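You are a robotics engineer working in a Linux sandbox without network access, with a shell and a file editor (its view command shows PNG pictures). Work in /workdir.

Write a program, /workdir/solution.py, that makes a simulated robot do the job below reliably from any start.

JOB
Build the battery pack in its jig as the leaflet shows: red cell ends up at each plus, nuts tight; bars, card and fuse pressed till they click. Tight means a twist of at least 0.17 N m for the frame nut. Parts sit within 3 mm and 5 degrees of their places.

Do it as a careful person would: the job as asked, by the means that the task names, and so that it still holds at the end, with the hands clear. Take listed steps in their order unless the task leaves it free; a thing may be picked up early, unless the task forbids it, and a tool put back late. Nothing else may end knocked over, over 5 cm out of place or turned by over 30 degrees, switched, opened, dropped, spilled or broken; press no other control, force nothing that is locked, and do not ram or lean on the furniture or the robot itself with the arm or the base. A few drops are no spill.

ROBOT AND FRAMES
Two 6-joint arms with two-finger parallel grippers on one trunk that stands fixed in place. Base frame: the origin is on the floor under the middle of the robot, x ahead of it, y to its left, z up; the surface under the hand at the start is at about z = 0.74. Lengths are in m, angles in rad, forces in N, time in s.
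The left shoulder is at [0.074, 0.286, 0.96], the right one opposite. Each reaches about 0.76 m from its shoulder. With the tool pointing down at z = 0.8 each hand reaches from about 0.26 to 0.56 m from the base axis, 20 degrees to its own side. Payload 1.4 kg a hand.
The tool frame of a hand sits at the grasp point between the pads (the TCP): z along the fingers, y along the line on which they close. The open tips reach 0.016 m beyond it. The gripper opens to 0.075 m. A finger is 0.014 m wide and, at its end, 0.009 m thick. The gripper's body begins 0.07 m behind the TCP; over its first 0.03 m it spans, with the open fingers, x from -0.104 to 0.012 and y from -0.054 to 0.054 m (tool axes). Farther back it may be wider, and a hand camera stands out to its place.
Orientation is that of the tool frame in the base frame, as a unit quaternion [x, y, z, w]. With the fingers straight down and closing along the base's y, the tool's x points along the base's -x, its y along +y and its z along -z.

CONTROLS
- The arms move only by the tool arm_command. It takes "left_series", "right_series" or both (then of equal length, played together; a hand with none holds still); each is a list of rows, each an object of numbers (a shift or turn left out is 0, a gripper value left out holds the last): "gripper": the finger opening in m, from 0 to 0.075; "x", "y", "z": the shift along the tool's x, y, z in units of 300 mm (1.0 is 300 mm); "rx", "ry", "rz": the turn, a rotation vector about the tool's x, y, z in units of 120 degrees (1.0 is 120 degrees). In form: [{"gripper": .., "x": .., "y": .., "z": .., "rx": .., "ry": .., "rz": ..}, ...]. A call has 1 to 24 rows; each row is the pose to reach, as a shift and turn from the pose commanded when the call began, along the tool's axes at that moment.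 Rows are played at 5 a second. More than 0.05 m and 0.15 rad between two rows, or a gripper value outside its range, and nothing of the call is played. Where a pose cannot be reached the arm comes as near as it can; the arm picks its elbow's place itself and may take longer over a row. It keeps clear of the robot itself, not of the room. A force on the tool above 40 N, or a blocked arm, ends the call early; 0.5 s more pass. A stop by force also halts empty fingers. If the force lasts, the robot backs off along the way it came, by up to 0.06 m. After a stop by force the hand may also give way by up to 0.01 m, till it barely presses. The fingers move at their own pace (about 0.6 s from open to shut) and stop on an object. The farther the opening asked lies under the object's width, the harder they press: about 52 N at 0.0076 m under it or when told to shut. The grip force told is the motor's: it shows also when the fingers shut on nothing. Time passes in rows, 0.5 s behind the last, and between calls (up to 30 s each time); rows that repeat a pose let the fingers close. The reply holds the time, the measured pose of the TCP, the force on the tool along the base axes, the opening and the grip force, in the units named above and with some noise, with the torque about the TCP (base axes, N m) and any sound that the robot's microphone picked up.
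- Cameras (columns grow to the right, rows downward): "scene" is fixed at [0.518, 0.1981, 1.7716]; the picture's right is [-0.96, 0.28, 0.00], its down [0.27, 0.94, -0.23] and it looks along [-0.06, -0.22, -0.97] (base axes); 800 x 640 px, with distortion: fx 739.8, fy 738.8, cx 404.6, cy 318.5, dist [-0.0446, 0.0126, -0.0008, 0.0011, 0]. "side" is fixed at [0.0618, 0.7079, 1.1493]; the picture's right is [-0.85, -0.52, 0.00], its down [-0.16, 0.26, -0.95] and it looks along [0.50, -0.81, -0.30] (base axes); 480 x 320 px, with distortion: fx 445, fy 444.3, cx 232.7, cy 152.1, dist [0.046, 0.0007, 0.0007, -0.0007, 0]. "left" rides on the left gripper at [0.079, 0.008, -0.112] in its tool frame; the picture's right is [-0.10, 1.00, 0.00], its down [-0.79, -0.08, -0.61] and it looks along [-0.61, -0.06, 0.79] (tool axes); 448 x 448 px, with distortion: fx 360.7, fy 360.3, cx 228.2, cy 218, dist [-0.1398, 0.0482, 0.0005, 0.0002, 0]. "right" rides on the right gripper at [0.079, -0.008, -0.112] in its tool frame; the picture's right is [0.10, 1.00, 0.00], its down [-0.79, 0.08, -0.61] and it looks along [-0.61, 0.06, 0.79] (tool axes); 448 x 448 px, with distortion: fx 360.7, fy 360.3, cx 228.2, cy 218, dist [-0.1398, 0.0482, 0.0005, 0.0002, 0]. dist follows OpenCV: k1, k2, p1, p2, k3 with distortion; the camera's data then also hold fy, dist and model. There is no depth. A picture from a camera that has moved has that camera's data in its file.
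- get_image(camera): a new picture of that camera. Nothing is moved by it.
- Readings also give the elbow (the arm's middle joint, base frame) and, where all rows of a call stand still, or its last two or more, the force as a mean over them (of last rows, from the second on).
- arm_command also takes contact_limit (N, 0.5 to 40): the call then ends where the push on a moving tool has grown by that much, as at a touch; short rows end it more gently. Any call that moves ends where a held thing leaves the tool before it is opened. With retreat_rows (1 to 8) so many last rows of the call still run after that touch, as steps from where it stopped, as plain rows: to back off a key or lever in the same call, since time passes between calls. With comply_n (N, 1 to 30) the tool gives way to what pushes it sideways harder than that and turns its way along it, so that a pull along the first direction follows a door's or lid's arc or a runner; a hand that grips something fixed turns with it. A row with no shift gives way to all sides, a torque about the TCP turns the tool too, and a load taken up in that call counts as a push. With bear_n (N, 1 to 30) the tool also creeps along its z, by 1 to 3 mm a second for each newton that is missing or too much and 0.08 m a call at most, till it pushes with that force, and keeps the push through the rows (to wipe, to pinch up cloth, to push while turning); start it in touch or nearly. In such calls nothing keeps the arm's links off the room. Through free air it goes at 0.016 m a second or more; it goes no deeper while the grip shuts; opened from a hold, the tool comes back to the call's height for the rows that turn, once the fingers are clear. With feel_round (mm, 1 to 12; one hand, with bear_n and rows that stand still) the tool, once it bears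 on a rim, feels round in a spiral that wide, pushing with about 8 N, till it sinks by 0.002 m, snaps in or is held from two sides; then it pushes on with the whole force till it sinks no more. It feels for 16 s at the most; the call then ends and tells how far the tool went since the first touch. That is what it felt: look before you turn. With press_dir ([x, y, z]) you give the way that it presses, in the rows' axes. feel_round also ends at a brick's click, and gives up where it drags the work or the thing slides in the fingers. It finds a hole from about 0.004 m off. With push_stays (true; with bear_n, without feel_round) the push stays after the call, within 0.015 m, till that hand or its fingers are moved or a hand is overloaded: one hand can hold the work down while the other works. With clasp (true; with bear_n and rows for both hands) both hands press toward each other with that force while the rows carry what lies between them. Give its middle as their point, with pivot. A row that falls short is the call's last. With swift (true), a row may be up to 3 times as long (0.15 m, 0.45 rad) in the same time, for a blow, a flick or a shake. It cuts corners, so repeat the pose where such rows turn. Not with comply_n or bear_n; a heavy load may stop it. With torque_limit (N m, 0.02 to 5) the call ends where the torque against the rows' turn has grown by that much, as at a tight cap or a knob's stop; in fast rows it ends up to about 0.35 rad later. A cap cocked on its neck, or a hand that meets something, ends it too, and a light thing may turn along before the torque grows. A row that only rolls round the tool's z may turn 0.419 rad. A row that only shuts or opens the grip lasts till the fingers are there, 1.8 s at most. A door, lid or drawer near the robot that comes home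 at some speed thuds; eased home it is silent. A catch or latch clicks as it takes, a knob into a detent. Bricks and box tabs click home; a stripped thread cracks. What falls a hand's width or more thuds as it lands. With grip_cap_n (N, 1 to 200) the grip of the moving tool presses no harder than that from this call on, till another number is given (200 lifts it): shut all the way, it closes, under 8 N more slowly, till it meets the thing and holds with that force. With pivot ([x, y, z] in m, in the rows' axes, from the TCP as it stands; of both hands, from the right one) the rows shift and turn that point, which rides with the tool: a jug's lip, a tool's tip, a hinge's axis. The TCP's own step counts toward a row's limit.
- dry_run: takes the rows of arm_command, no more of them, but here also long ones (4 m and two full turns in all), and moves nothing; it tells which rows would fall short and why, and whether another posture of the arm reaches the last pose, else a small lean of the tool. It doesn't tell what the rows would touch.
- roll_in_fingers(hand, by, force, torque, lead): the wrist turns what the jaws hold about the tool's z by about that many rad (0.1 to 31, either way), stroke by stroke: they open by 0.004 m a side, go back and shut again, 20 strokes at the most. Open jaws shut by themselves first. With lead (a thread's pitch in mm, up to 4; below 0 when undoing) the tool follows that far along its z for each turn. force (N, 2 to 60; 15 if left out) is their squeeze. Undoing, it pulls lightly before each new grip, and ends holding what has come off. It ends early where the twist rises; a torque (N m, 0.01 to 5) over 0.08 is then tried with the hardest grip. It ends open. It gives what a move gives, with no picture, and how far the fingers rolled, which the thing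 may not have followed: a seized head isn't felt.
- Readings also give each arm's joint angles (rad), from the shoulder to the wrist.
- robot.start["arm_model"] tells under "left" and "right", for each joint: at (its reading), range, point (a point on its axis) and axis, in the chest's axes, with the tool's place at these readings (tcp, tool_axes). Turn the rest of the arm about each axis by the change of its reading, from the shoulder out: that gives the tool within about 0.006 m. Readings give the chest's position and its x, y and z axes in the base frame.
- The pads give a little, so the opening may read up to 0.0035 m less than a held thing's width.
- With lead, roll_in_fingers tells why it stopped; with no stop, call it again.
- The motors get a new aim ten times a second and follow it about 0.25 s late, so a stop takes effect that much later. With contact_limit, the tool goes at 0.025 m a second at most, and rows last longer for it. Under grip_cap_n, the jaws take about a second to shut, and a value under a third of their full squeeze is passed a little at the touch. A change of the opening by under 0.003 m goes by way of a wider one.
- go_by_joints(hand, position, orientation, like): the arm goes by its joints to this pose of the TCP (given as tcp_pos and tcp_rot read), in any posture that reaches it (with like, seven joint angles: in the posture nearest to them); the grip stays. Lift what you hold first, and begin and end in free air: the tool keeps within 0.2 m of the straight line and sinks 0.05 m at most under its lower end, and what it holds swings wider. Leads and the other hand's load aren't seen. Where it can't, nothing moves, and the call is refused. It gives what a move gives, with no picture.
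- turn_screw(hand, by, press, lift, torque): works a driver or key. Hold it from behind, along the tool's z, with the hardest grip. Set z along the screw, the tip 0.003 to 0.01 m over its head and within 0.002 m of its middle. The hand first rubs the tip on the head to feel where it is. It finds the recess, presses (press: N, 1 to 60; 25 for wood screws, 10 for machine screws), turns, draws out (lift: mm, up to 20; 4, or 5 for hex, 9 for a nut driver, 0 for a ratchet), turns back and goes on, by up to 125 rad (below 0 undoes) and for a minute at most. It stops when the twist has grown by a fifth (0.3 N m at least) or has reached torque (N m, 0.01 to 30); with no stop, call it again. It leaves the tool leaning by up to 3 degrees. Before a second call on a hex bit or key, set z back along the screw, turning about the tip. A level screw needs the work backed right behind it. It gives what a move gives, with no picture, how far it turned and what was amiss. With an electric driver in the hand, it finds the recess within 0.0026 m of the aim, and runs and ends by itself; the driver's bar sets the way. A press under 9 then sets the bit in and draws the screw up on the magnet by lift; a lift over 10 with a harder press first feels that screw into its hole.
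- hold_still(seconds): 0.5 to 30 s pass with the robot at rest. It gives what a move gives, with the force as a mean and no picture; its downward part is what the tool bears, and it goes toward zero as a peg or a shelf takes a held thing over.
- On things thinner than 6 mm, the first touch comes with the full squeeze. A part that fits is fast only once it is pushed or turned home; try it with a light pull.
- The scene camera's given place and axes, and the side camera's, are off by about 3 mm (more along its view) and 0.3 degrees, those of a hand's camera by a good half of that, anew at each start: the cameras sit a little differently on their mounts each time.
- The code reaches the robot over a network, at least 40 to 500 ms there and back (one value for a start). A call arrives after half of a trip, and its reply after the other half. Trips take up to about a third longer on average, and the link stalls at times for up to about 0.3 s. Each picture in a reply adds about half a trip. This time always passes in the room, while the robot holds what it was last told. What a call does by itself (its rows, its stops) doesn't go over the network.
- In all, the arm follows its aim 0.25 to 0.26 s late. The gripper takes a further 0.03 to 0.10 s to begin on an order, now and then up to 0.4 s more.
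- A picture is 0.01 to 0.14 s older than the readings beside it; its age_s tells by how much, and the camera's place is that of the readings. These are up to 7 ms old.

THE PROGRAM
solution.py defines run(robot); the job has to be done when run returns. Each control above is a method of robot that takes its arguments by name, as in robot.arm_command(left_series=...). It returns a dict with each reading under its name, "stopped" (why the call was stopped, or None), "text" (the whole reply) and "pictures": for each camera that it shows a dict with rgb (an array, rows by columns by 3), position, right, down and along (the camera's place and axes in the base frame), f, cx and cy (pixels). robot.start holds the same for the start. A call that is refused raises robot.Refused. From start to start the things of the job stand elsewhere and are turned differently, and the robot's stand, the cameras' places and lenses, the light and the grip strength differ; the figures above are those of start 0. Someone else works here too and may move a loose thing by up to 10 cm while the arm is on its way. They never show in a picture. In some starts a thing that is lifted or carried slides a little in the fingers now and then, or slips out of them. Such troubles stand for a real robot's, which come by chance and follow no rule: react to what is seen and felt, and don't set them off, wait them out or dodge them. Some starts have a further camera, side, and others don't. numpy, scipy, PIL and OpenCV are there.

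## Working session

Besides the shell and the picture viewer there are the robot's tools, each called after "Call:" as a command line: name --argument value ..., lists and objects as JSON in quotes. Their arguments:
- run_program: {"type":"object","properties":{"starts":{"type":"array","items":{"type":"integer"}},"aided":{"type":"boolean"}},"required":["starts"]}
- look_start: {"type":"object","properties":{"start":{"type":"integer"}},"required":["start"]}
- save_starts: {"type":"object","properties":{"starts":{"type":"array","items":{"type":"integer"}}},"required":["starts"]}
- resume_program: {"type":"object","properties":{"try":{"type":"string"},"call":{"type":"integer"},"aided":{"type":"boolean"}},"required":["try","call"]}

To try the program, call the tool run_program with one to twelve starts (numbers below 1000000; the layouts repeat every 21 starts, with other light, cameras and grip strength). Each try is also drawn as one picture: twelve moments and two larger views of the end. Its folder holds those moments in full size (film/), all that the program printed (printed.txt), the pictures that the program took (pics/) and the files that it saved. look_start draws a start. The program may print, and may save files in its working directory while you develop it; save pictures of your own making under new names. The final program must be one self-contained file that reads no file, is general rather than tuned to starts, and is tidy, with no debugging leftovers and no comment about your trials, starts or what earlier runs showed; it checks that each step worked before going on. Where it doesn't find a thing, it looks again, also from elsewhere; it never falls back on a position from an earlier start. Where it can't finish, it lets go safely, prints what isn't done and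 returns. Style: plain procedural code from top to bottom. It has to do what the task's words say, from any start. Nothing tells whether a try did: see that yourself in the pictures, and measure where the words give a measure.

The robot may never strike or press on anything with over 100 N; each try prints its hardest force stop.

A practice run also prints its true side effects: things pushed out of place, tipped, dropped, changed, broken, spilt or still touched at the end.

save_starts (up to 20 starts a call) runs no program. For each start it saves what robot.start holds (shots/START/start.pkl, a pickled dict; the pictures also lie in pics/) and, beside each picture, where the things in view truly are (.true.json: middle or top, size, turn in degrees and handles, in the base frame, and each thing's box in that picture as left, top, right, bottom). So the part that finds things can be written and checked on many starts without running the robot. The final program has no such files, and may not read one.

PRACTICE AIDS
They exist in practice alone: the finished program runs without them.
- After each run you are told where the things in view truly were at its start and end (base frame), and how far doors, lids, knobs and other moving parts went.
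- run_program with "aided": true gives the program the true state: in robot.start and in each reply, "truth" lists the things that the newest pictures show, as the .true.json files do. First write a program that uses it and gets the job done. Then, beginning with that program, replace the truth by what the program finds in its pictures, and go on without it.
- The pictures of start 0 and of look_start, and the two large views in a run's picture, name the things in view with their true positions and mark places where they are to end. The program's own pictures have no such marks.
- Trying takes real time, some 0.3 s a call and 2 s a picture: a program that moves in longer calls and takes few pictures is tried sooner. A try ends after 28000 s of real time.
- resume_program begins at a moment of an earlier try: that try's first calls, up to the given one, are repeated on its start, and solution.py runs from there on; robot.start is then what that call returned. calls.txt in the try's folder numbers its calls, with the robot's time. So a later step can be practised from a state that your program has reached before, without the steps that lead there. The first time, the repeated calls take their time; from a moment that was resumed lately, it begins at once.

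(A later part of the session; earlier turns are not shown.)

```bash
cd /workdir; cat src/e_find.py
```

```text
# ---------------------------------------------------------------- following the parts

def verdict(result):
    """True if a fit shows its part, False if the part is clearly not there, None if it cannot tell."""
    if result is None or result.share < 0.15:
        return None
    if result.support > 0.4 and result.colour > 0.25 and result.quality > 0.8:
        return True
    return False if result.share > 0.4 and (result.quality < 0.6 or result.support < 0.35) else None


def picture_floor(shot, thing):
    """What one picture cannot tell about a part, however many edges agree: its distance most of all,
    and its tilt where it is flat and seen face on."""
    ray = apply(np.linalg.inv(where(thing)), where(shot.camera)[:3, 3]) - thing.shape.middle
    pixel, along = length(ray) / shot.focus[0], ray / length(ray)
    root = np.zeros((6, 10))
    root[:, :6] = np.diag(pixel * np.repeat([0.2, 0.3 / thing.shape.radius], 3))
    root[:3, 6] = ray * 0.3 * pixel / thing.shape.radius
    root[3:, 7:] = (np.eye(3) - np.outer(along, along)) * 1.5 * pixel / np.ptp(np.vstack(thing.shape.corners) @ along)
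    root = adjoint(pose(thing.shape.middle)) @ root
    return root @ root.T


def fit_part(shot, thing):
    slope, floor = relative_slope(thing, shot.camera), picture_floor(shot, thing)
    result = fit(shot, placed([thing]), placed(known(thing)), slope @ world.spread @ slope.T + floor)
    if result is not None:
        result.slope, result.floor = slope, floor
    return result


def track(shot, thing):
    """Fits one part and, if it is seen, takes the fit in."""
    result = thing.result = fit_part(shot, thing)
    if verdict(result):
        correct(result.slope, result.motion, result.floor, result.weight)
    return verdict(result)


def calibrate_camera(shot, arm):
    """Finds where a hand's camera sits from the outline of the fingers."""
    edges = np.array([np.r_[start + part * (end - start), (end - start) * 1.5 / length(end - start)]
                      for side in BOTH for line in [(FINGER_OUTLINE + (0, arm.gap / 2, 0)) * (1, side, 1)]
                      for start, end in zip(line, line[1:]) for part in evenly(0, 1, 1.5 / length(end - start))])
    slope, floor = relative_slope(arm, arm.camera), np.diag([0.2, 0.2, 0.4, 0.002, 0.002, 0.002]) ** 2
    view, prior = np.linalg.inv(arm.camera.local), slope @ world.spread @ slope.T + floor
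    motion = rough_search(shot, view, Record(edges=edges, probes=np.zeros((0, 3)), colours=np.zeros(0)), prior)
    motion, weight, support = fine_search(shot, view, edges, prior, motion)
    if support > 0.5:
        correct(slope, motion, floor, weight)
        shot.mask = robot_mask(shot)


def align(shot):
    """Finds roughly where the camera is, if that is in doubt, from all that stands on the table."""
    things = [thing for thing in known() if thing.parent.kind != "arm"]
    if not things:
        return
    slope, floor = relative_slope(things[0], shot.camera), np.diag(np.repeat([1.5, 0.006], 3) ** 2)
    prior = slope @ world.spread @ slope.T
    result = fit(shot, placed(things), [], prior + floor) if np.trace(prior[:3, :3]) > 4 ** 2 else None
    if result is not None and result.support > 0.35:
        correct(slope, result.motion, floor, result.weight)


# ---------------------------------------------------------------- the table from above

CELL = 2
MAP_X, MAP_Y = np.arange(100, 950, CELL), np.arange(-650, 650, CELL)


def map_index(points):
    """The row and column of the table's maps at these points."""
    return (points[..., :2] - np.float32((MAP_X[0], MAP_Y[0]))) / CELL


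def table_level():
    return world.table.local[2, 3]


def plan_view(shot, height):
    """For each cell of the maps, the pixel that shows it if it lies so high above the table."""
    points = lattice(MAP_X, MAP_Y, [table_level() + height]).reshape(len(MAP_X), len(MAP_Y), 3)
    local = apply(np.linalg.inv(where(shot.camera)), points)
    return np.where((length(local[..., :2]) < 1.1 * local[..., 2])[..., None], project(shot, local), -9)


def silhouettes(shot, things, margin):
    mask = np.zeros_like(shot.mask)
    view = np.linalg.inv(where(shot.camera))
    for shape, place in placed(things):
        for corners in shape.corners:
            local = apply(view @ place, corners)
            if (length(local[:, :2]) < 1.2 * local[:, 2]).any():
                fill(mask, project(shot, local))
    return cv2.dilate(mask, np.ones((2 * margin + 1,) * 2, np.uint8))


def survey_table(shot):
    """Maps the table top, and the heights of what stands on it and is not a part of the job."""
    pixels = plan_view(shot, 0)
    in_view = sample(shot.mask, pixels, 1) == 0
    bare = in_view & (length(blur(sample(shot.tint, pixels), 1) - tint_of(TABLE_RGB)) < 0.075)
    square = np.ones((3, 3), np.uint8)
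    bare = cv2.morphologyEx(np.uint8(bare), cv2.MORPH_OPEN, square)
    if world.top is None:
        _, labels, sizes, _ = cv2.connectedComponentsWithStats(bare)
        world.top = np.zeros_like(bare)
        for label in np.flatnonzero(sizes[1:, 4] > 0.1 * sizes[1:, 4].max()) + 1:
            world.top[labels == label] = 1
        fill(world.top, np.argwhere(world.top)[:, ::-1])
    behind = np.cumsum(cv2.erode(world.top, square, iterations=10), 0) > 0
    strange = behind & in_view & (bare == 0) & (sample(silhouettes(shot, known(), 3), pixels) == 0)
    _, labels, sizes, _ = cv2.connectedComponentsWithStats(cv2.morphologyEx(np.uint8(strange), cv2.MORPH_OPEN, square))
    large = np.uint8((labels > 0) & (sizes[labels, 4] * CELL ** 2 > 15000))
    large = cv2.morphologyEx(large, cv2.MORPH_OPEN, square, iterations=10)
    shadow = cv2.morphologyEx(np.maximum.accumulate(large, 0), cv2.MORPH_CLOSE, np.ones((1, 31), np.uint8))
    ramp = LEAFLET_SLOPE * CELL * np.cumsum(shadow, 0)
    heights = np.maximum(ramp, np.where((labels > 0) & (shadow == 0), STRANGER_HEIGHT, 0))
    world.strangers = np.float32(np.where(in_view, heights, np.maximum(ramp, world.strangers)))
    world.leaflets = cv2.morphologyEx(large, cv2.MORPH_OPEN, square, iterations=15) | (ramp > 80)


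LEAFLET_SLOPE = 1.9
STRANGER_HEIGHT = 70


def height_map(things):
    """How high these parts reach above the table, cell by cell."""
    heights = np.zeros((len(MAP_X), len(MAP_Y)), np.float32)
    blocks = [apply(place, corners) for shape, place in placed(things) for corners in shape.corners]
    for block in sorted(blocks, key=lambda corners: corners[:, 2].max()):
        fill(heights, map_index(block)[:, ::-1], float(block[:, 2].max() - table_level()))
    return heights


def map_cells(points):
    cells = np.int32(map_index(points) + 0.5)
    return np.clip(cells[..., 0], 0, len(MAP_X) - 1), np.clip(cells[..., 1], 0, len(MAP_Y) - 1)


# ---------------------------------------------------------------- finding a part anew

ON_END, ON_BACK, ON_FACE, ON_HEAD = (0, 0, 0), (0, 90, 0), (0, -90, 0), (180, 0, 0)
FIXED = ("jig", "cell rack", "card rack")
# The ways in which each kind may lie, the usual one first.
RESTS = {kind: [ON_END] for kind in SOLIDS} | {"fuse": [ON_BACK], "card": [ON_BACK, ON_FACE]}
RESTS |= {kind: [ON_END, ON_BACK] for kind in SOLIDS if kind.endswith("cell")}
RESTS |= {kind: [ON_END, ON_BACK, ON_HEAD, (0, 40, 0)] for kind in SOLIDS if kind.endswith("bar")}
RESTS["nut"] = [ON_END, ON_BACK, ON_HEAD, (0, 50, 0)]
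RESTS["frame"] = [ON_END, ON_BACK, ON_FACE]


def is_ground(thing):
    """Tells if other parts may have come to lie on this one."""
    return thing.kind in FIXED or thing.parent.kind == "jig"


def resting(shape, turn):
    """The pose of a part that is turned so (in degrees), with its middle over the origin and lying on z = 0."""
    place = pose(turn=np.array(turn) * DEG)
    low = min(apply(place, corners)[:, 2].min() for corners in shape.corners)
    return pose((*-apply(place, shape.middle)[:2], -low)) @ place


def stencil(shape, rest):
    """A part from straight above: its level, its edges and colours at about that level, and a ring round it."""
    eye = np.array([0.0, 0.0, 1e5])
    edges = facing_edges(shape, rest, eye)
    edges = edges[~is_hidden(eye, edges[:, :3], [(shape, rest)]) & (length(edges[:, 3:5]) > 0.1)]
    level = np.median(edges[:, 2])
    probes = apply(rest, shape.probes[:, :3])
    upward = (shape.probes[:, 3:] @ rest[2, :3] > 0.4) & (np.abs(probes[:, 2] - level) < 9)
    upward &= ~is_hidden(eye, probes, [(shape, rest)])
    hull = cv2.convexHull(np.float32(apply(rest, np.vstack(shape.corners))[:, :2]))
    around = lattice(*[np.arange(low - 7, high + 7, 2.0) for low, high in zip(hull.min(0)[0], hull.max(0)[0])])
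    ring = around[[2.5 < -cv2.pointPolygonTest(hull, tuple(point), True) < 7 for point in around]]
    return level, edges[np.abs(edges[:, 2] - level) < 4], probes[upward, :2], shape.colours[upward], ring


def stencil_score(image, points, weights):
    """The weighted sum of the image at these points round each cell."""
    cells = np.int32(np.round(points / CELL))
    half = np.abs(cells).max(0)
    kernel = np.zeros(2 * half + 1, np.float32)
    np.add.at(kernel, tuple((cells + half).T), weights)
    return cv2.filter2D(image, -1, kernel, borderType=cv2.BORDER_CONSTANT)


def likely_places(shot, thing, rest, count):
    """The poses in which a part that rests so is most like what the picture shows."""
    level, edges, probes, colours, ring = stencil(thing.shape, rest)
    pixels = plan_view(shot, level)
    taken = silhouettes(shot, [other for other in known(thing) if not is_ground(other) or thing.kind in FIXED], 0)
    free = sample(shot.mask | taken, pixels, 1) == 0
    allowed = free & (cv2.dilate(world.top, np.ones((9, 9), np.uint8)) > 0) & (world.leaflets == 0)
    if not allowed.any():
        return []
    window = tuple(slice(max(0, k.min() - 20), k.max() + 20) for k in np.nonzero(allowed))
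    pixels, free, allowed = pixels[window], free[window], allowed[window]
    field = [blur(layer * free, 0.8) for layer in cv2.split(edge_field(sample(shot.rgb, pixels)))]
    maps = {colour: sample(colour_map(shot, colour), pixels) * free for colour in set(colours)}
    main = np.bincount(colours, minlength=1).argmax()
    span = np.pi / 2 if thing.kind in FIXED else np.pi
    yaws = [0] if is_round(thing.kind) and abs(rest[2, 2]) > 0.9 else evenly(-span, span, max(6 / thing.shape.radius, 6 * DEG))
    best, best_yaw = np.full(free.shape, -1, np.float32), np.zeros(free.shape)
    for yaw in yaws:
        turn = pose(turn=(0, 0, yaw))[:2, :2].T
        size, angle = length(edges[:, 3:5]), 2 * (np.arctan2(edges[:, 4], edges[:, 3]) + yaw)
        score = sum(stencil_score(layer, edges[:, :2] @ turn, wave * size / size.sum())
                    for layer, wave in zip(field, (np.cos(angle), -np.sin(angle))))
        for colour, image in maps.items():
            points = probes[colours == colour]
            weights = np.full(len(points), (0.25 + 0.25 * (colour == main) * len(maps)) / len(points) / len(maps))
            if colour == main:
                points, weights = np.vstack([points, ring]), np.r_[weights, np.full(len(ring), -0.3 / len(ring))]
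            score += stencil_score(image, points @ turn, weights)
        best_yaw[score > best] = yaw
        best = np.maximum(best, score)
    best[~allowed] = -1
    places = []
    for _ in range(count):
        row, column = np.unravel_index(best.argmax(), best.shape)
        at = (MAP_X[window[0]][row], MAP_Y[window[1]][column], table_level())
        places.append((pose(at, (0, 0, best_yaw[row, column])) @ rest, level))
        cv2.circle(best, (int(column), int(row)), 6, -1, -1)
    return places


def homes_of(thing):
    """The places in the racks where such a part may stand, each with a head start for how likely it is."""
    if thing.kind.endswith("cell"):
        return [("cell rack", pose((x, y, 4)), 0.1) for x, y in RACK_HOLES]
    if thing.kind == "card":
        return [("card rack", pose((-25, 0, 4.3), (0, 0, yaw)) @ pose(turn=(0, 0.05, 0)), head_start)
                for yaw, head_start in ((0, 0.1), (np.pi, -0.2))]
    return [("card rack", pose((x, 0, 5.9)), 0.1) for x in (29.3, -25) if thing.kind == "fuse"]


def first(kind):
    return next(thing for thing in world.things if thing.kind == kind)


def on_ground(shape, place, ground, eye):
    """Lifts and tips a pose on the table till the part lies on whatever is under it, and looks the same to the eye."""
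    middle = apply(place, shape.middle)
    points = apply(place, shape.edges[:, :3])
    points -= 2 * np.sign(points - middle) * (1, 1, 0)
    sunk = ground[map_cells(points)] + table_level() - points[:, 2]
    lift, *slope = linprog((1, 0, 0), -np.c_[np.ones(len(points)), (points - middle)[:, :2]], -sunk,
                           bounds=[(0, None), (-0.7, 0.7), (-0.7, 0.7)]).x
    ray = (eye - middle) / (eye - middle)[2]
    return pose(middle + lift * ray, (slope[1], -slope[0], 0)) @ pose(-middle) @ place if lift > 1.5 else None


def guesses(shot, thing, turns):
    """Where a part may be, as (parent, pose on it, doubt, head start)."""
    if thing.found and thing.not_at:
        yield thing.parent, thing.local, [1, 1, 0.5, 0.01, 0.01, 0.03], 0.02
    for kind, local, head_start in homes_of(thing):
        rack = first(kind)
        if rack.found and all(length(offset(where(rack) @ local, where(other))[:3]) > 8 for other in known(thing, rack)):
            yield rack, local, [0.8, 0.8, 0.3, 0.02, 0.03, 0.02], head_start
    for seat in world.seats:
        if seat.part is thing:
            yield first(seat.base), raised(seat.local, 2), [1, 1, 2, 0.02, 0.02, 0.02], 0
    eye, onto_table = where(shot.camera)[:3, 3], np.linalg.inv(where(world.table))
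    ground = height_map([other for other in known(thing) if thing.not_at or is_ground(other)])
    for turn in turns:
        for place, level in likely_places(shot, thing, resting(thing.shape, turn), 6):
            remote = 0.15 * (first("jig").found and abs(place[1, 3] - where(first("jig"))[1, 3]) > 420)
            height, ray = float(ground[map_cells(apply(place, thing.shape.middle))]), eye - place[:3, 3] - (0, 0, level)
            local = onto_table @ pose(ray * height / ray[2]) @ place
            yield world.table, local, [2, 2, 0.05, 0.001, 0.001, 0.1], -0.1 * (height > 0) - remote
            if thing.not_at:
                propped = on_ground(thing.shape, place, ground, eye)
                if propped is not None:
                    yield world.table, onto_table @ propped, [2, 2, 2, 0.06, 0.06, 0.1], -0.07 - remote
                if shot.camera is not world.scene:
                    yield world.table, raised(local, 4), [4, 4, 4, 0.12, 0.12, 0.1], -0.2 - remote


def is_possible(shot, thing, place):
    """A part cannot reach into another one. From afar, it is not taken to be where a near look missed it."""
    points = apply(place, (thing.shape.probes[:, :3] + thing.shape.middle) / 2)
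    if shot.camera is world.scene and any(length(points.mean(0) - spot) < 12 for spot in thing.not_at):
        return False
    return all(is_inside(solid, apply(np.linalg.inv(where(other)), points), 0).mean() < 0.15
               for other in known(thing, thing.parent) for solid in other.shape.solids)


def search(shot, thing, turns, least):
    """Looks for a part all over a picture, in each of these ways of resting. If in vain, it stays as it was."""
    before, spread, results = (thing.parent, thing.local), world.spread.copy(), []
    for parent, local, doubt, head_start in guesses(shot, thing, turns):
        settle(thing, parent, local, doubt)
        result = fit_part(shot, thing)
        if verdict(result) and result.share > 0.25 and is_possible(shot, thing, moved(where(thing), result.motion)):
            results.append((result.quality + head_start, parent, local, doubt, result))
    world.last = sorted(results, key=lambda entry: -entry[0])
    quality, parent, local, doubt = max(results, key=lambda entry: entry[0], default=[0] * 4)[:4]
    if quality > least:
        settle(thing, parent, max(local @ symmetries(thing.kind), key=lambda equal: np.vdot(equal[:3, :3], before[1][:3, :3])), doubt)
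        thing.found = thing.seen = bool(track(shot, thing))
    else:
        (thing.parent, thing.local), world.spread = before, spread
```

```bash
cd /workdir; cat src/f_plan.py
```

```text
# ---------------------------------------------------------------- grasps

PAD = 9
PADS = (0, 0, PAD)
HOVER = 40
SLACK = 3
CHEST_FRONT, CHEST_TOP = 164, 872
BAR_GRIPS = [(0, 16, (0, -8, 8), (15, 12, 17.5)), (1, 40, (0, -3.5, 3.5), (15, 11, 5))]
CELL_GRIP = (0, 18, (0, -2, 2), (57, 50, 33, 12))
# For each kind: the axis that the fingers close along, the width there, and where the pads
# may lie along the other level axis and along z, the best first.
GRIPS = {
    "holder": [(0, 56.5, (0, -15, 15, -30, 30, -50, 50), (11, 14))],
    "frame": [(0, 30.5, (0, -20, 20, -45, 45, -70, 70, -100, 100), (9, 11.5))],
    "plus cell": [CELL_GRIP],
    "minus cell": [CELL_GRIP],
    "nut": [(0, 23, (0,), (11, 13, 4.5))],
    "blue bar": BAR_GRIPS,
    "yellow bar": [(0, 16, (0, -12, 12, -28, 28), (15, 12, 17.5))],
    "red bar": BAR_GRIPS,
    "card": [(1, 60, (0, -3, 3, -6, 6, -7, 7), (30, 34, 24)), (0, 6, (0,), (34, 37))],
    "fuse": [(1, 29, (0, -3, 3, -5.2, 5.2, -7.6, 7.6, -9.3, 9.3), (22, 26)), (0, 7.7, (0,), (26, 29))],
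}


@cache
def symmetries(kind):
    """The turns about a part's z that leave it the same."""
    count = 24 if is_round(kind) else 2 if kind.endswith(("bar", "fuse")) else 1
    return np.array([pose(turn=(0, 0, 2 * np.pi * k / count)) for k in range(count)])


def hand_skin():
    """Points over a hand that grips nothing, and opens by SLACK a side: x, y, z, the way they
    move as it opens, and how much room they need (0 to 2)."""
    rows = []
    fingers = [(lattice(x, (-0.5 * side, (thick + SLACK) * side), z), side, piece // 2)
               for side in BOTH for piece, (x, thick, z) in enumerate(FINGER_BLOCKS)]
    for block, side, need in fingers + [(block, 0, 2) for block in BODY]:
        sizes = [length(block[-1] - block[-1 - step]) for step in (4, 2, 1)]
        shares = lattice(*[np.linspace(0, 1, int(size / (6.5, 11, 18)[need]) + 2) for size in sizes])
        shares = shares[((shares == 0) | (shares == 1)).any(1)]
        points = np.where(lattice((0, 1), (0, 1), (0, 1)), shares[:, None], 1 - shares[:, None]).prod(2) @ block
        rows += [(*point, side, need) for point in points]
    return np.array(rows, np.float32)


SKIN = hand_skin()
PAD_FACE = lattice(evenly(-7, 7, 1), [0], evenly(2, TIP, 1))
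# The corners of a hand that come nearest to the table.
OUTPOSTS = np.float32([(-7, 0, TIP), (7, 0, TIP), (-31, 0, 5), (-49, 0, -11), (-104, 0, -46.5), (88, 0, -104), (102, 0, -123)])


def hand_points(tools, widths):
    tools = np.float32(tools)
    opening = np.float32(widths)[:, None] / 2 * tools[:, :3, 1]
    return SKIN[:, :3] @ tools[:, :3, :3].transpose(0, 2, 1) + tools[:, None, :3, 3] + opening[:, None] * SKIN[:, 3, None]


@cache
def grips_of(kind):
    """All the poses of a hand on a part, with their widths and how poorly they hold."""
    rows = []
    for rank, (axis, width, alongs, heights) in enumerate(GRIPS[kind]):
        for sign in BOTH if len(symmetries(kind)) == 1 else (1,):
            closing = sign * np.eye(3)[axis]
            upright = pose_of_axes([np.cross(closing, (0, 0, -1)), closing, (0, 0, -1)], 0)
            for angle, along, height in lattice(np.arange(0, 360, 5) * DEG, alongs, heights):
                pads = pose(along * np.eye(3)[1 - axis] + (0, 0, height), closing * angle) @ upright
                cost = 2 * rank + 3 * abs(along) / max(max(alongs), 10) + abs(height - heights[0]) / 8
                rows.append((pads @ pose((0, 0, -PAD)), width, cost))
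    tools, widths, costs = map(np.array, zip(*rows))
    solids = shape_of(kind).solids
    body = hand_points(tools, widths)[:, SKIN[:, 3] == 0].reshape(-1, 3)
    free = ~np.any([is_inside(solid, body, 8).reshape(len(tools), -1).any(1) for solid in solids], 0)
    touch = np.array([is_inside(solids[0], apply(tool, PAD_FACE), 0).mean() for tool in tools])
    free &= touch > [0.22 * touch[widths == width].max() for width in widths]
    return Record(tools=tools[free], widths=widths[free], costs=np.float32(costs[free]))


def room_around(*left_out):
    """Height maps of everything but these parts, each with a wider margin than the one before."""
    things = [thing for thing in known(*left_out) if thing.parent.kind != "arm"]
    heights = np.maximum(height_map(things), world.strangers)
    heights[:world.top.any(1).argmax() - 4] -= 50
    return np.array([cv2.dilate(heights, cv2.getStructuringElement(cv2.MORPH_ELLIPSE, (2 * cells + 1,) * 2)) + above
                     for cells, above in ((0, 0.8), (1, 0.8), (2, 1.5), (4, 6), (8, 14))])


def crowding(tools, widths, room):
    """A cost for how near the hand comes to things at each pose; infinite where it would touch them."""
    costs, need = np.zeros(len(tools)), np.int32(SKIN[:, 4])
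    for start in range(0, len(tools), 100):
        batch = slice(start, start + 100)
        points = hand_points(tools[batch], widths[batch])
        rows, columns = map_cells(points)
        cells = np.ravel_multi_index((need, rows, columns), room.shape)
        for level, cost in ((2, 0.7), (1, 4), (0, np.inf)):
            costs[batch][(room[level:].ravel()[cells] > points[..., 2] - float(table_level())).any(1)] = cost
    return costs


def body_room(reads):
    """How far ahead of the robot's base axis the hand stays, where it is lower than the chest's top."""
    corners = np.c_[np.vstack(BODY), np.ones(8 * len(BODY))].T
    return (reads[..., 0, :] @ corners + 3 * np.maximum(reads[..., 2, :] @ corners - CHEST_TOP, 0)).min(-1)


def strain(arm, tools, caution=1.0):
    """A cost for how near its limits and the robot's chest the arm is at each pose; infinite beyond them."""
    joints = joints_to_reach(arm, tools)
    slack = np.minimum(joints - arm.limits[0], arm.limits[1] - joints).min(-1)
    elbow = arm.bends[2] + arm.signs[2] * (joints[..., 2] - arm.at[2])
    room = body_room(tool_at(arm, joints)) - CHEST_FRONT
    cost = 4 * np.exp(-slack / 0.15) + 3 * np.exp((0.25 - elbow) / 0.3) + np.maximum(20 - room, 0) / 3
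    return np.where((slack > 0.07 * caution - 0.045) & (elbow > 0.25 * caution) & (room > 10 * caution - 4), cost, np.inf)


def effort(arm, tools, lift):
    """The strain at each pose and above it, with a cost for being like one at which a step went wrong."""
    costs = np.maximum(strain(arm, tools), strain(arm, raised(tools, lift)))
    for failed in arm.failures:
        near = length(tools[:, :2, 3] - failed[:2, 3]) < 25
        costs += 5 * (near & ((tools[:, :3, :3] * failed[:3, :3]).sum((1, 2)) > 2.97))
    return costs


# ---------------------------------------------------------------- planning a part's way

# What it costs to take a part anew, to put it in leaning, and to go on from a stand in the rack.
REGRASP, LEANING, STANDING = 7, 7, 22
# How a thin part may lean as it goes into a slot, which leaves the hand more room.
LEANS = {"card": (0, -0.23, 0.23), "fuse": (0, -0.28, 0.28)}
STROKE_STEP = 0.14


def station(thing, place, room, lift=HOVER):
    """A place of a part, with the cost of each way to hold it there (by arm, equal turn and grip)."""
    tools = (place @ symmetries(thing.kind))[:, None] @ thing.grips.tools
    pitch = np.arctan2(-tools[..., 2, 0], -tools[..., 2, 2])
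    use = (np.abs(tools[..., 2, 1]) < 0.3) & (pitch > -42 * DEG) & (pitch < 72 * DEG)
    corners = OUTPOSTS @ tools[use][:, :3, :3].transpose(0, 2, 1) + tools[use][:, None, :3, 3]
    use[use] = (room[0][map_cells(corners)] < corners[..., 2] - table_level()).all(1)
    costs = np.full((len(world.arms), *use.shape), np.inf, np.float32)
    for row, arm in zip(costs, world.arms):
        row[use] = effort(arm, tools[use], lift)
    return Record(place=place, costs=costs + np.float32((pitch / DEG - 10) / 30) ** 2, checked=False, toll=np.inf)


def station_at(thing, spot, room, toll=np.inf):
    """The station of a spot; a way may end there at this toll."""
    stop = station(thing, raised(where(spot.base) @ spot.held, spot.short), room, spot.depth + 20 if spot.depth else HOVER)
    stop.spot, stop.toll = spot, toll
    return stop


def check_room(thing, stop, room):
    """Adds to a station's costs how near the hand comes to other things."""
    turns, grips = np.nonzero(np.isfinite(stop.costs).any(0))
    tools = stop.place @ symmetries(thing.kind)[turns] @ thing.grips.tools[grips]
    stop.costs[:, turns, grips] += crowding(tools, thing.grips.widths[grips], room)
    stop.checked = True
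    return stop


def is_as_usual(thing):
    """Tells if a part stands upright or lies in its usual way."""
    usual = resting(thing.shape, RESTS[thing.kind][0])[2, :3]
    return where(thing)[2, 2] > 0.8 or (where(thing) @ symmetries(thing.kind))[:, 2, :3].dot(usual).max() > 0.8


def free_spots(thing, turn, room):
    """The spots on the table where a part that is turned so may be put down for a new grasp."""
    spots = []
    taken = (room[3] > 7) | (cv2.erode(world.top, np.ones((15, 15), np.uint8)) == 0)
    rest = resting(thing.shape, turn)
    corners = apply(rest, np.vstack(thing.shape.corners))
    sole = lattice(*[evenly(low - 6, high + 6, 6) for low, high in zip(corners.min(0)[:2], corners.max(0)[:2])], [0])
    centres = lattice(np.arange(260, 620, 20), np.arange(-400, 401, 20), [table_level()])
    for yaw in np.arange(0, 2 * np.pi / (len(symmetries(thing.kind)) if rest[2, 2] > 0.9 else 1) - 0.01, 15 * DEG):
        spin = pose(turn=(0, 0, yaw))
        free = centres[~taken[map_cells(centres[:, None] + apply(spin, sole))].any(1)]
        while len(free):
            spots.append(spot_on(world.table, np.linalg.inv(where(world.table)) @ pose(free[0]) @ spin @ rest))
            free = free[length(free - free[0]) > (50 if is_round(thing.kind) and rest[2, 2] > 0.9 else 70)]
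    return spots


def stands_for(thing):
    """The spots in the card's slot of its rack, where a thin part stands upright for a new grasp."""
    if thing.kind not in LEANS:
        return []
    depth = {"card": 12.6, "fuse": 11}[thing.kind]
    return [spot_on(first("card rack"), pose((-25, 0, 16.9 - depth), (0, 0, yaw)), depth, 8, lean)
            for yaw in (0, np.pi)[:3 - len(symmetries(thing.kind))] for lean in LEANS[thing.kind]]


def best_way(thing, start, stops):
    """The cheapest way from station to station: its cost and its legs as (to, arm, grip)."""
    costs, tolls = np.array([stop.costs.min(1) for stop in stops]), np.float32([stop.toll for stop in stops])
    onward, holding = tolls, []
    for _ in range(4 if np.isinf(tolls).any() else 1):
        table = costs + onward[:, None, None]
        holding.append((table.min(0) + thing.grips.costs, table.argmin(0)))
        onward = np.where(np.isinf(tolls), (costs + holding[-1][0]).min((1, 2)) + REGRASP, tolls)
    legs, total = [], (start.costs.min(1) + holding[-1][0]).min()
    while np.isinf(start.toll) and np.isfinite(total):
        value, following = holding.pop()
        arm, grip = np.unravel_index((start.costs.min(1) + value).argmin(), value.shape)
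        start = stops[following[arm, grip]]
        legs.append((start, arm, grip))
    return total, legs


def turned(spot, turn):
    return Record(**vars(spot) | {"local": spot.local @ turn, "held": spot.held @ turn})


def plan(thing, seat, by_table):
    """The first leg of a part's best way to its seat, or None."""
    thing.grips, room = grips_of(thing.kind), room_around(thing)
    start = check_room(thing, station(thing, where(thing), room), room)
    stops = [station_at(thing, spot_on(first(seat.base), seat.local, seat.depth, seat.depth - 1.3 if lean else seat.rest, lean),
                        room, LEANING * bool(lean)) for lean in LEANS.get(thing.kind, [0])]
    if by_table:
        turns = RESTS[thing.kind][:1 if is_as_usual(thing) else 2]
        stops += [station_at(thing, spot, room) for turn in turns for spot in free_spots(thing, turn, room)]
        stops += [station_at(thing, spot, room, STANDING) for spot in stands_for(thing) if where(thing)[2, 2] < 0.8]
    cost, legs = best_way(thing, start, stops)
    while [check_room(thing, stop, room) for stop, _, _ in legs if not stop.checked]:
        cost, legs = best_way(thing, start, stops)
    if not legs:
        return None
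    stop, arm, grip = legs[0]
    begin, end = (symmetries(thing.kind)[there.costs[arm, :, grip].argmin()] for there in (start, stop))
    return Record(cost=cost, thing=thing, arm=world.arms[arm], grip=begin @ thing.grips.tools[grip],
                  width=thing.grips.widths[grip], roll=0, spot=turned(stop.spot, end @ begin.T), legs=legs)


def choose_leg(things, seat):
    """The best next move toward a seat of any of these parts; the wider searches are made only where needed."""
    legs = []
    for by_table, enough in ((False, 11), (True, np.inf)):
        legs += filter(None, (plan(thing, seat, by_table) for thing in things))
        if any(leg.cost < enough for leg in legs):
            return min(legs, key=lambda leg: leg.cost)
    return None


def plan_fetch(thing):
    """A grasp with the hand rolled outward, for a part that is too far off for a square one; or None."""
    room, grips = room_around(thing), grips_of(thing.kind)
    for roll in 0.12, 0.22, 0.32:
        rolled = [pose(PADS, (sign * roll, 0, 0)) @ pose((0, 0, -PAD)) for sign in BOTH]
        ways = np.array([equal @ grips.tools @ turn for equal in symmetries(thing.kind) for turn in rolled]).reshape(-1, 4, 4)
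        tools, widths = where(thing) @ ways, np.resize(grips.widths, len(ways)) + 10 * roll
        costs = np.array([effort(arm, tools, HOVER) for arm in world.arms]) + np.resize(grips.costs, len(ways))
        costs[:, tools[:, 2, 2] > -0.5] = np.inf
        usable = np.isfinite(costs).any(0)
        costs[:, usable] += crowding(tools[usable], widths[usable], room)
        arm, way = np.unravel_index(costs.argmin(), costs.shape)
        if np.isfinite(costs[arm, way]):
            return Record(thing=thing, arm=world.arms[arm], grip=ways[way], width=widths[way], roll=roll, spot=None)
    return None


def spare_spot(arm):
    """Where a hand can put down what it holds, as it holds it."""
    thing, room = arm.held, room_around()
    spots = stands_for(thing) + [spot for turn in RESTS[thing.kind] for spot in free_spots(thing, turn, room)]
    spots = [turned(spot, equal) for spot in spots for equal in symmetries(thing.kind)]
    places = np.array([raised(where(spot.base) @ spot.held, spot.short) for spot in spots])
    tools = places @ np.linalg.inv(thing.local)
    costs = effort(arm, tools, HOVER) + length(tools[:, :3, 3] - where(arm)[:3, 3]) / 200 + 3 * tools[:, 2, 2] - 3 * places[:, 2, 2]
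    for index in np.argsort(costs)[:min(np.isfinite(costs).sum(), 200)]:
        if np.isfinite(crowding(tools[[index]], [thing.width], room)[0]):
            return spots[index]
    raise Trouble(f"there is no room to put the {thing.kind} down")


def ways_onto(thing, room):
    """Poses of a shut hand with its tips on top of a part, and their costs for each arm."""
    body = apply(where(thing), thing.shape.corners[0])
    top = np.r_[body[body[:, 2] > body[:, 2].max() - 3].mean(0)[:2], body[:, 2].max()]
    angles = lattice(np.arange(-180, 180, 10), np.arange(-20, 65, 10))
    tools = np.array([pointing_down(top, yaw, pitch) @ pose((-7 * np.sign(pitch), 0, -TIP)) for yaw, pitch in angles * DEG])
    near = crowding(raised(tools, 1), np.zeros(len(tools)), room) + (angles[:, 1] / 15) ** 2
    return tools, np.array([near + effort(arm, tools, HOVER) for arm in world.arms])


def plan_press(thing):
    """The arm that presses on a part, and its pose on it."""
    tools, costs = ways_onto(thing, room_around(thing))
    arm, way = np.unravel_index(costs.argmin(), costs.shape)
    if np.isinf(costs[arm, way]):
        raise Trouble(f"the {thing.kind} cannot be pressed")
    return world.arms[arm], np.linalg.inv(where(thing)) @ tools[way]


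def round_nut(nut, yaws):
    """The poses of a hand that has a nut between its pads, at these yaws."""
    return np.array([pointing_down(where(nut)[:3, 3] + (0, 0, 11 + PAD), yaw) for yaw in yaws])


def plan_strokes(nut):
    """The arm that can turn a nut farthest in one stroke, and the yaws along that stroke."""
    yaws = np.arange(0, -10, -STROKE_STEP)
    tools = round_nut(nut, yaws)
    costs = np.array([strain(arm, tools) for arm in world.arms])
    for count in (23, 19, 15, 11, 7):
        worst = np.lib.stride_tricks.sliding_window_view(costs, count, 1).max(-1)
        arm, begin = np.unravel_index(worst.argmin(), worst.shape)
        if worst[arm, begin] < 2.5 + 25 / count:
            return world.arms[arm], yaws[begin:][:count]
    raise Trouble("the nut cannot be turned")


def shifts_to_grip(thing, room):
    """The straight shifts on the table that bring a part nearer to a place where it can be gripped, the best first."""
    place, points = where(thing), thing.shape.edges[::4, :3]
    sole = apply(place, points - 3 * np.sign(points - thing.shape.middle))
    across = np.arange(-340, 341, 20)
    shifts = lattice(np.arange(-160, 81, 20), across, [0])
    ends = map_cells(sole + shifts[:, None])
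    free = ((room[2][ends] < 3) & (cv2.erode(world.top, np.ones((21, 21), np.uint8))[ends] > 0)).all(1)
    costs = np.full(len(shifts), 1e3, np.float32)
    for k in np.flatnonzero(free):
        grip = check_room(thing, station(thing, pose(shifts[k]) @ place, room), room).costs.min()
        costs[k] = min(grip + max(sole[:, 0].mean() + shifts[k, 0] - 480, 0) / 15, 1e3)
    for _ in range(40):
        onward = cv2.erode(costs.reshape(-1, len(across)), cv2.getStructuringElement(cv2.MORPH_CROSS, (3, 3)))
        costs[free] = np.minimum(costs, onward.ravel() + 2)[free]
    costs += length(shifts) / 60
    ways = [k for k in np.argsort(costs) if costs[k] < 1e3 and 15 < length(shifts[k]) < 130
            and room[0][map_cells(sole + np.linspace(0.15, 1, 20)[:, None, None] * shifts[k])].max() < 3]
    return [shifts[k] for k in ways if costs[k] < costs[ways[0]] + 5]


def shifts_to_topple(thing):
    """The shifts of its top that tip a long part from its side onto its underside, or from its head onto a side."""
    across, _, up = (where(thing)[:3, :3].T * (1, 1, 0))
    return [-15 * up * length(up)] if length(up) > 0.5 else [15 * across, -15 * across]


def ways_behind(thing, shift, room):
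    """Poses of a shut hand that stands with its side square behind a low part, and their costs for each arm."""
    way, middle = shift / length(shift), apply(where(thing), thing.shape.middle)
    squarest = max(np.vstack([where(thing)[:3, :3].T, -where(thing)[:3, :3].T]) * (1, 1, 0), key=way.dot)
    askew, way = squarest @ way < 0.94, squarest / length(squarest)
    back = middle + way * (((apply(where(thing), np.vstack(thing.shape.corners)) - middle) @ way).min() - 15)
    tools, near = [], []
    for side, pitch, aside in lattice(BOTH, np.arange(-20, 65, 10) * DEG, (0, -3, 3, -6, 6, -9, 9)):
        above_tip = (middle[2] - table_level() - 3 - 7 * abs(np.sin(pitch))) / np.cos(pitch)
        tools.append(pointing_down(back + aside * np.cross(way, (0, 0, 1)), np.arctan2(way[1], way[0]) + side * np.pi / 2, pitch)
                     @ pose((0, 0, above_tip - TIP)))
        near.append((pitch / (25 * DEG)) ** 2 + abs(aside) / 2)
    tools = np.array(tools)
    near += crowding(tools, np.zeros(len(tools)), room) + (np.inf if askew else 0)
    return tools, np.array([near + effort(arm, tools, HOVER) for arm in world.arms])


def plan_drag(thing):
    """How a part is slid or tipped over: pushed from behind if there is room, else pressed from above. Or None."""
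    room = room_around(thing)
    if height_map([thing]).max() > 45:
        return None
    onto = ways_onto(thing, room)
    toppled = where(thing)[2, 2] < 0.85 and thing.kind.endswith(("bar", "frame"))
    shifts = shifts_to_topple(thing) if toppled else shifts_to_grip(thing, room)[:12]
    for pressed, shift in product((True,) if toppled else (False, True), shifts):
        tools, costs = onto if pressed else ways_behind(thing, shift, room)
        usable = np.isfinite(costs).any(0)
        if usable.any():
            tools = tools[usable]
            near = [crowding(pose(share * shift) @ tools, np.zeros(len(tools)), room) for share in np.linspace(0.1, 1, 7)]
            total = costs[:, usable] + np.max(near, 0) + [strain(arm, pose(shift) @ tools) for arm in world.arms]
            arm, way = np.unravel_index(total.argmin(), total.shape)
            if np.isfinite(total[arm, way]):
                return Record(arm=world.arms[arm], tool=np.linalg.inv(where(thing)) @ tools[way], pressed=pressed,
                              shift=shift * (1 + 8 / length(shift)))
    return None
```

```bash
cd /workdir; cat src/g_move.py src/h_seats.py src/i_look.py
```

```text
# ---------------------------------------------------------------- moving

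ROW_UNITS = np.repeat([300, 120 * DEG], 3)
STIFFNESS = 1000 * np.array([400, 400, 400, 20, 18, 9])  # of the joints, in N mm a rad


def act(control, **arguments):
    """Calls the robot and takes in its readings."""
    reply = getattr(world.robot, control)(**arguments)
    for arm in world.arms:
        note_pose(arm, read_pose(reply, arm.name))
        arm.gap = 1000 * reply[arm.name + "_finger_gap"]
        arm.force, arm.moment = np.array(reply[arm.name + "_wrist_force"]), 1000 * np.array(reply[arm.name + "_moment"])
    heard = reply["text"].partition("heard:")[2].split("\n")[0]
    world.clicks += heard.count("snap") + heard.count("click") - heard.count("pop")
    return reply


def rows_for(origin, readings):
    """The rows that lead through these poses; the turn may grow beyond half a circle."""
    steps = np.array([offset(origin, reading) for reading in readings])
    for before, turn in zip(steps[:, 3:], steps[1:, 3:]):
        if length(turn - before) > np.pi:
            turn *= 1 - 2 * np.pi / length(turn)
    return [dict(zip(("x", "y", "z", "rx", "ry", "rz"), map(float, step / ROW_UNITS))) for step in steps]


def play(arm, readings, gap=None, told=None, **options):
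    """Moves a hand through poses that are given as the robot reads them. A hand under load is not
    where it was last told to be."""
    origins = [arm.read if told is None else told, *readings]
    for start in range(0, len(readings), 24):
        rows = rows_for(origins[start], readings[start:start + 24])
        if gap is not None:
            rows[0]["gripper"] = float(np.clip(gap, 0, 75)) / 1000
        reply = act("arm_command", **{arm.name + "_series": rows}, **options)
        if reply["stopped"]:
            break
    return reply


def between(start, end, step=35.0, turn=0.12):
    """Poses in a straight line after start and up to end."""
    motion = offset(start, end)
    count = int(max(length(motion[:3]) / step, length(motion[3:]) / turn)) + 1
    return [moved(start, motion * (k + 1) / count) for k in range(count)]


def go(arm, target, step=35.0, gap=None, **options):
    """Moves a hand straight to where it truly is at the target."""
    goal = reading_for(arm, target)
    return play(arm, between(arm.read, goal, step) + [goal], gap, **options)


def has_hold(arm):
    return arm.gap > max(arm.held.width - 5, 1)


def check_hold(arm):
    if arm.held and not has_hold(arm):
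        raise Trouble(f"the {arm.held.kind} slipped out of the fingers")


def check_move(arm, reply):
    check_hold(arm)
    if reply["stopped"]:
        raise Trouble(f"the {arm.name} arm was stopped: {reply['stopped']}")


def servo(arm, target, within, turn=0.012, tries=4):
    """Corrects a hand till its grasp point, or the foot of what it holds, is at the target.
    The joints stick a little, so the wrist is left alone once it is near enough."""
    point = arm.held.local[:3, 3] if arm.held else np.zeros(3)
    for _ in range(tries):
        shift = apply(target, point) - apply(where(arm), point)
        if length(offset(where(arm), target)[3:]) > turn or length(shift) > 6:
            goal = reading_for(arm, target)
        elif length(shift * (1, 1, 0.6)) > within:
            joints = joints_for(arm, arm.read)
            motions = motions_at(arm, joints)[:, :3]
            joints[:3] += np.linalg.solve(motions[:3] + np.cross(motions[3:].T, apply(arm.read, point)).T, shift)
            goal = tool_at(arm, joints)
        else:
            break
        check_move(arm, play(arm, between(arm.read, goal, 10) + [goal]))
        if length(arm.force) > 12:
            break
    if length(apply(target, point) - apply(where(arm), point)) > within + 4 or length(arm.force) > 12:
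        raise Trouble(f"the {arm.name} hand is held up")


def spaced(arm, joints, step, turn):
    """Read poses along a path of joint angles, as far apart as a row may be."""
    poses = tool_at(arm, joints)
    motions = np.array([offset(a, b) for a, b in zip(poses, poses[1:])])
    rows = np.r_[0, np.cumsum(np.maximum(length(motions[:, :3]) / step, length(motions[:, 3:]) / turn))]
    shares = np.linspace(0, 1, int(rows[-1]) + 3)[1:]
    marks = rows[-1] * np.minimum(shares * 1.1, 0.5 + shares / 2)
    return tool_at(arm, np.transpose([np.interp(marks, rows, angle) for angle in joints.T]))


def park_pose(arm):
    return pointing_down((200, arm.side * 520, 980), arm.side * 50 * DEG)


def path_depth(arm, joints, room):
    """How deep the hand and its load come into the room that other things need."""
    reads = tool_at(arm, joints)
    tools = np.array([locate_hand(arm, read)[0] for read in reads])
    points = hand_points(tools, np.full(len(tools), max(arm.gap, 30)))
    if arm.held:
        load = apply(arm.held.local, arm.held.shape.edges[::3, :3])
        points = np.hstack([points, [apply(tool, load) for tool in tools]])
    body = min(*body_room(reads[[0, -1]]), 180) - body_room(reads).min()
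    return max((room[map_cells(points)] + table_level() - points[..., 2]).max(), body - 3)


def route(arm, target):
    """Joint angles that lead up, over everything and down to the target, by the lowest clear way."""
    start, room = where(arm), room_around()[-1]
    ends = [joints_for(arm, arm.read), joints_to_reach(arm, target)]
    drawn_in = joints_for(arm, pointing_down((330, arm.side * 300, 940)))
    shares, ways = np.linspace(0, 1, 41)[:, None], []
    for lift, pull in sorted(lattice(np.arange(0, 141, 20), (0, 0.3, 0.6, 1)), key=lambda way: way @ (1, 150)):
        level = min(start[2, 3], target[2, 3]) + lift
        up, down = (joints_to_reach(arm, np.array([raised(end, share * max(0, level - end[2, 3])) for share in shares[::4, 0]]))
                    for end in (start, target))
        over = up[-1] + shares * (down[-1] - up[-1])
        over[:, 1:5] += pull * np.sin(np.pi * shares) * (drawn_in - over)[:, 1:5]
        over = np.clip(over, *(arm.limits + [[0.02], [-0.02]]))
        ways.append((path_depth(arm, over, room), np.vstack([ends[0], up[1:-1], over, down[-2:0:-1], ends[1]])))
        if ways[-1][0] <= 0:
            break
    return min(ways, key=lambda way: way[0])[1]


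def sweep(arm, joints, gap=None):
    check_move(arm, play(arm, spaced(arm, joints, *((28, 0.11) if arm.held else (40, 0.125))), gap))


def park(arm):
    if length(where(arm)[:3, 3] - park_pose(arm)[:3, 3]) > 100:
        sweep(arm, route(arm, park_pose(arm)))


def travel(arm, target, gap=None):
    """Takes a hand to a pose in free air, with the other one out of the way."""
    for other in world.arms:
        if other is not arm:
            park(other)
    sweep(arm, route(arm, target), gap)


def set_fingers(arm, gap):
    return play(arm, [arm.read] * 3, gap)


def lower(arm, depth):
    """Sinks a hand slowly till it touches, or by this much. Friction in the joints can pass for a
    touch, so it tries on till the hand sinks no more."""
    floor = where(arm)[2, 3] - depth
    for attempt in range(10):
        height = where(arm)[2, 3]
        goal = reading_for(arm, raised(where(arm), floor - height))
        reply = play(arm, between(arm.read, goal, 1.3), contact_limit=7 if attempt and arm.force[2] < 1.5 else 5)
        check_hold(arm)
        if where(arm)[2, 3] < floor + 1.5 or attempt and height - where(arm)[2, 3] < 0.7 or not reply["stopped"]:
            break


def ease_off(arm):
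    """Takes back the push that a hand keeps up. The load on its soft joints tells where it is told to be."""
    for _ in range(3):
        if length(arm.force) > 4:
            joints = joints_for(arm, arm.read)
            torques = np.r_[arm.force, arm.moment + np.cross(arm.read[:3, 3], arm.force)] @ motions_at(arm, joints)
            told = tool_at(arm, joints - torques / STIFFNESS)
            play(arm, between(told, arm.read, 10, 0.06) + [arm.read], told=told)


def bear_down(arm, force, shifts=np.zeros((10, 3)), **options):
    """Presses straight down with this force while the hand goes through these shifts, and eases off."""
    down = [-float(part) for part in where(arm)[2, :3]]
    play(arm, [pose(shift) @ arm.read for shift in shifts], bear_n=force, press_dir=down, **options)
    ease_off(arm)
    unsettle(arm)
    loosen(first("holder"), 2 * IN_PLAY)
    check_hold(arm)

# ---------------------------------------------------------------- the leaflet

def seat(kind, base, at, depth, rest, clicks=False):
    """Where a part goes on another one, how far it sinks into it on the way, and by how much at the
    most it stands out when it has found its way in."""
    return Record(kind=kind, base=base, local=pose(at), depth=depth, rest=rest, clicks=clicks, part=None, done=False)


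def leaflet_steps():
    cells = [seat(kind, "holder", (ROW, POCKETS[i], 4.5), 13.2, 4)
             for kind, pockets in (("plus cell", (0, 1, 4, 5)), ("minus cell", (2, 3, 6, 7))) for i in pockets]
    return [seat("holder", "jig", (0, 0, 11.2), 6.8, 4.7), *cells,
            seat("frame", "holder", (ROW, 0, 61.6), 26.4, 3.5),
            *[seat("nut", "holder", (ROW, y, 74.1), 13.9, 10) for y in POSTS],
            *[seat(kind, "holder", (ROW, y, 70.7), 3.9, 3, True)
              for kind, y in (("blue bar", -67.2), ("yellow bar", 0), ("red bar", 67.2))],
            seat("card", "holder", (-18.7, -35, 5), 12.7, 9, True),
            seat("fuse", "holder", (-18.7, 50.1, 6.7), 11, 9, True)]


def spot_on(base, local, depth=0, rest=0, lean=0):
    """A place for a part. One that is held leaning there is let go a little short of it."""
    held = local @ pose((0, 0, 3), (0, lean, 0)) @ pose((0, 0, -3))
    return Record(base=base, local=local, depth=depth, rest=rest, held=held, short=4 * bool(lean))


def pose_of(spot):
    return where(spot.base) @ spot.local

# ---------------------------------------------------------------- looking

NUDGED = np.array([2.5, 2.5, 0.1, 0.002, 0.002, 0.08])
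SLIDES = np.outer([0.05, 0.7, 3], [2, 0.1, 2, 0.004, 0.07, 0.004])
IN_PLAY = np.array([0.5, 0.5, 0.1, 0.001, 0.001, 0.003])


def is_loose(thing):
    return thing.kind not in FIXED and thing.parent.kind != "arm" and not any(seat.done and seat.part is thing for seat in world.seats)


def slide_doubt(shot, thing):
    """How far a held part may have slid: a wider doubt counts only if the part then fits the picture clearly better."""
    before, qualities = world.spread.copy(), []
    for doubt in SLIDES:
        loosen(thing, doubt, PADS)
        result = fit_part(shot, thing)
        qualities.append(result.quality if verdict(result) else 0)
        world.spread = before.copy()
    return SLIDES[np.argmax(np.array(qualities) - (0, 0.1, 0.15))]


def follow(shot, thing):
    """Tracks a part; one that may have moved, and is not seen in its place, is sought a little way round."""
    if thing.parent.kind == "arm":
        loosen(thing, slide_doubt(shot, thing), PADS)
    thing.seen, before = track(shot, thing), world.spread.copy()
    if thing.seen is False and is_loose(thing):
        loosen(thing, 2 * NUDGED)
        thing.seen = bool(track(shot, thing))
        world.spread = world.spread if thing.seen else before


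def lose(thing):
    thing.not_at.append(apply(where(thing), thing.shape.middle))
    thing.found, thing.misses, thing.hunts = False, 0, 0


def look(arm):
    """Takes a picture with a hand's camera, and fits all that it shows."""
    picture = world.robot.get_image(camera=arm.name)["pictures"][arm.name]
    note_pose(arm, camera_pose(picture) @ np.linalg.inv(arm.mount))
    shot = develop(picture, arm.camera)
    if arm.gap > 25 and not arm.held:
        calibrate_camera(shot, arm)
    align(shot)
    for thing in known():
        follow(shot, thing)
        ray = where(arm.camera)[:3, 3] - where(thing)[:3, 3]
        thing.misses = 0 if thing.seen else thing.misses + (thing.seen is False and ray[2] > 0.45 * length(ray))
        if thing.misses > 1 and is_loose(thing):
            lose(thing)
    return shot


def look_from_above():
    return develop(world.robot.get_image(camera="scene")["pictures"]["scene"], world.scene)


def astray(shot):
    """The loose parts that are lost, or that a picture doesn't show in their places."""
    return [thing for thing in world.things if is_loose(thing)
            and (not thing.found or verdict(fit_part(shot, thing)) is False)]


def search_all(shot, things, ways, qualities):
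    """Looks for these parts in so many of their ways of resting; the clearest finds are settled first."""
    for least in qualities:
        for thing in things:
            if not thing.seen:
                search(shot, thing, RESTS[thing.kind][:ways], least)


def hunt():
    """Looks for lost parts with the hands' cameras, first where they were last and then all over the table."""
    lost = [thing for thing in world.things if not thing.found and thing.hunts < 2]
    views = list(lattice((290, 430, 570), np.arange(-420, 421, 140)))
    for thing in lost:
        thing.hunts, thing.seen = thing.hunts + 1, None
    while views and not all(thing.found for thing in lost):
        sought = next(thing for thing in lost if not thing.found)
        homes = homes_of(sought)
        last = sought.not_at[-1] if sought.not_at else where(first(homes[0][0] if homes else "jig"))[:3, 3]
        x, y = views.pop(length(np.array(views) - last[:2]).argmin())
        arm = world.arms[int(y < 0)]
        tool = pointing_down((0.7 * x + 50, y, table_level() + 150), 0, (x - 450) / 10 * DEG)
        if world.top[map_cells(np.array([x, y]))]:
            travel(arm, tool, 75)
            search_all(look(arm), [thing for thing in lost if not thing.found], None, [1.05])


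def survey():
    """Checks the loose parts from above, and finds those that are not where they were."""
    if not astray(look_from_above()):
        return
    for arm in world.arms:
        park(arm)
    shot = look_from_above()
    things = astray(shot)
    for thing in things:
        thing.seen = None
    search_all(shot, things, None, [1.25, 1])
    hunt()
    for arm in world.arms:
        park(arm)
    survey_table(look_from_above())


def set_up(robot):
    """Parks the arms and finds all parts in the scene camera's picture."""
    world.__dict__.update(robot=robot, state=np.zeros(STATES), spread=np.zeros((STATES, STATES)), used=0, nodes=[],
                          top=None, strangers=0, clicks=0, seats=leaflet_steps(),
                          faults=(Trouble, robot.Refused, ValueError, cv2.error))
    world.table = add_node(None, pose((0, 0, 740)), [0, 0, 10, 0, 0, 0])
    world.scene = add_node(None, camera_pose(robot.start["pictures"]["scene"]), [3, 3, 5] + [0.005] * 3, balance=None)
    world.arms = [add_arm("left", 1, robot.start), add_arm("right", -1, robot.start)]
    kinds = [*FIXED, *sorted((seat.kind for seat in world.seats), key=lambda kind: -shape_of(kind).radius)]
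    world.things = [add_node(world.table, np.eye(4), np.zeros(6), kind=kind, shape=shape_of(kind), found=False,
                             seen=None, misses=0, hunts=0, not_at=[]) for kind in kinds]
    for arm in world.arms:
        sweep(arm, np.linspace(joints_for(arm, arm.read), joints_for(arm, park_pose(arm)), 40), 75)
    for _ in range(3):
        if not all(first(kind).found for kind in FIXED):
            find_parts(look_from_above())
    if not first("jig").found:
        hunt()
    if not first("jig").found:
        raise Trouble("the jig is not to be seen")


def find_parts(shot):
    survey_table(shot)
    world.leaflets *= 0
    search_all(shot, [thing for thing in world.things if thing.shape.radius > 60], 1, [0])
    survey_table(shot)
    search_all(shot, world.things, 1, [1.25, 1])
    survey_table(shot)


def get_bearings():
    """Lets each hand look at the table from a few sides, which tells how far off its readings are."""
    x, y, _ = where(first("jig"))[:3, 3]
    for arm in world.arms:
        for ahead, aside, height, yaw, pitch in ((0, 130, 220, -20, 0), (60, 100, 160, -80, 20), (40, 150, 140, 45, 5)):
            at = (min(x, 380) + ahead, y / 2 + arm.side * aside, table_level() + height)
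            travel(arm, pointing_down(at, arm.side * yaw * DEG, pitch * DEG))
            look(arm)
```

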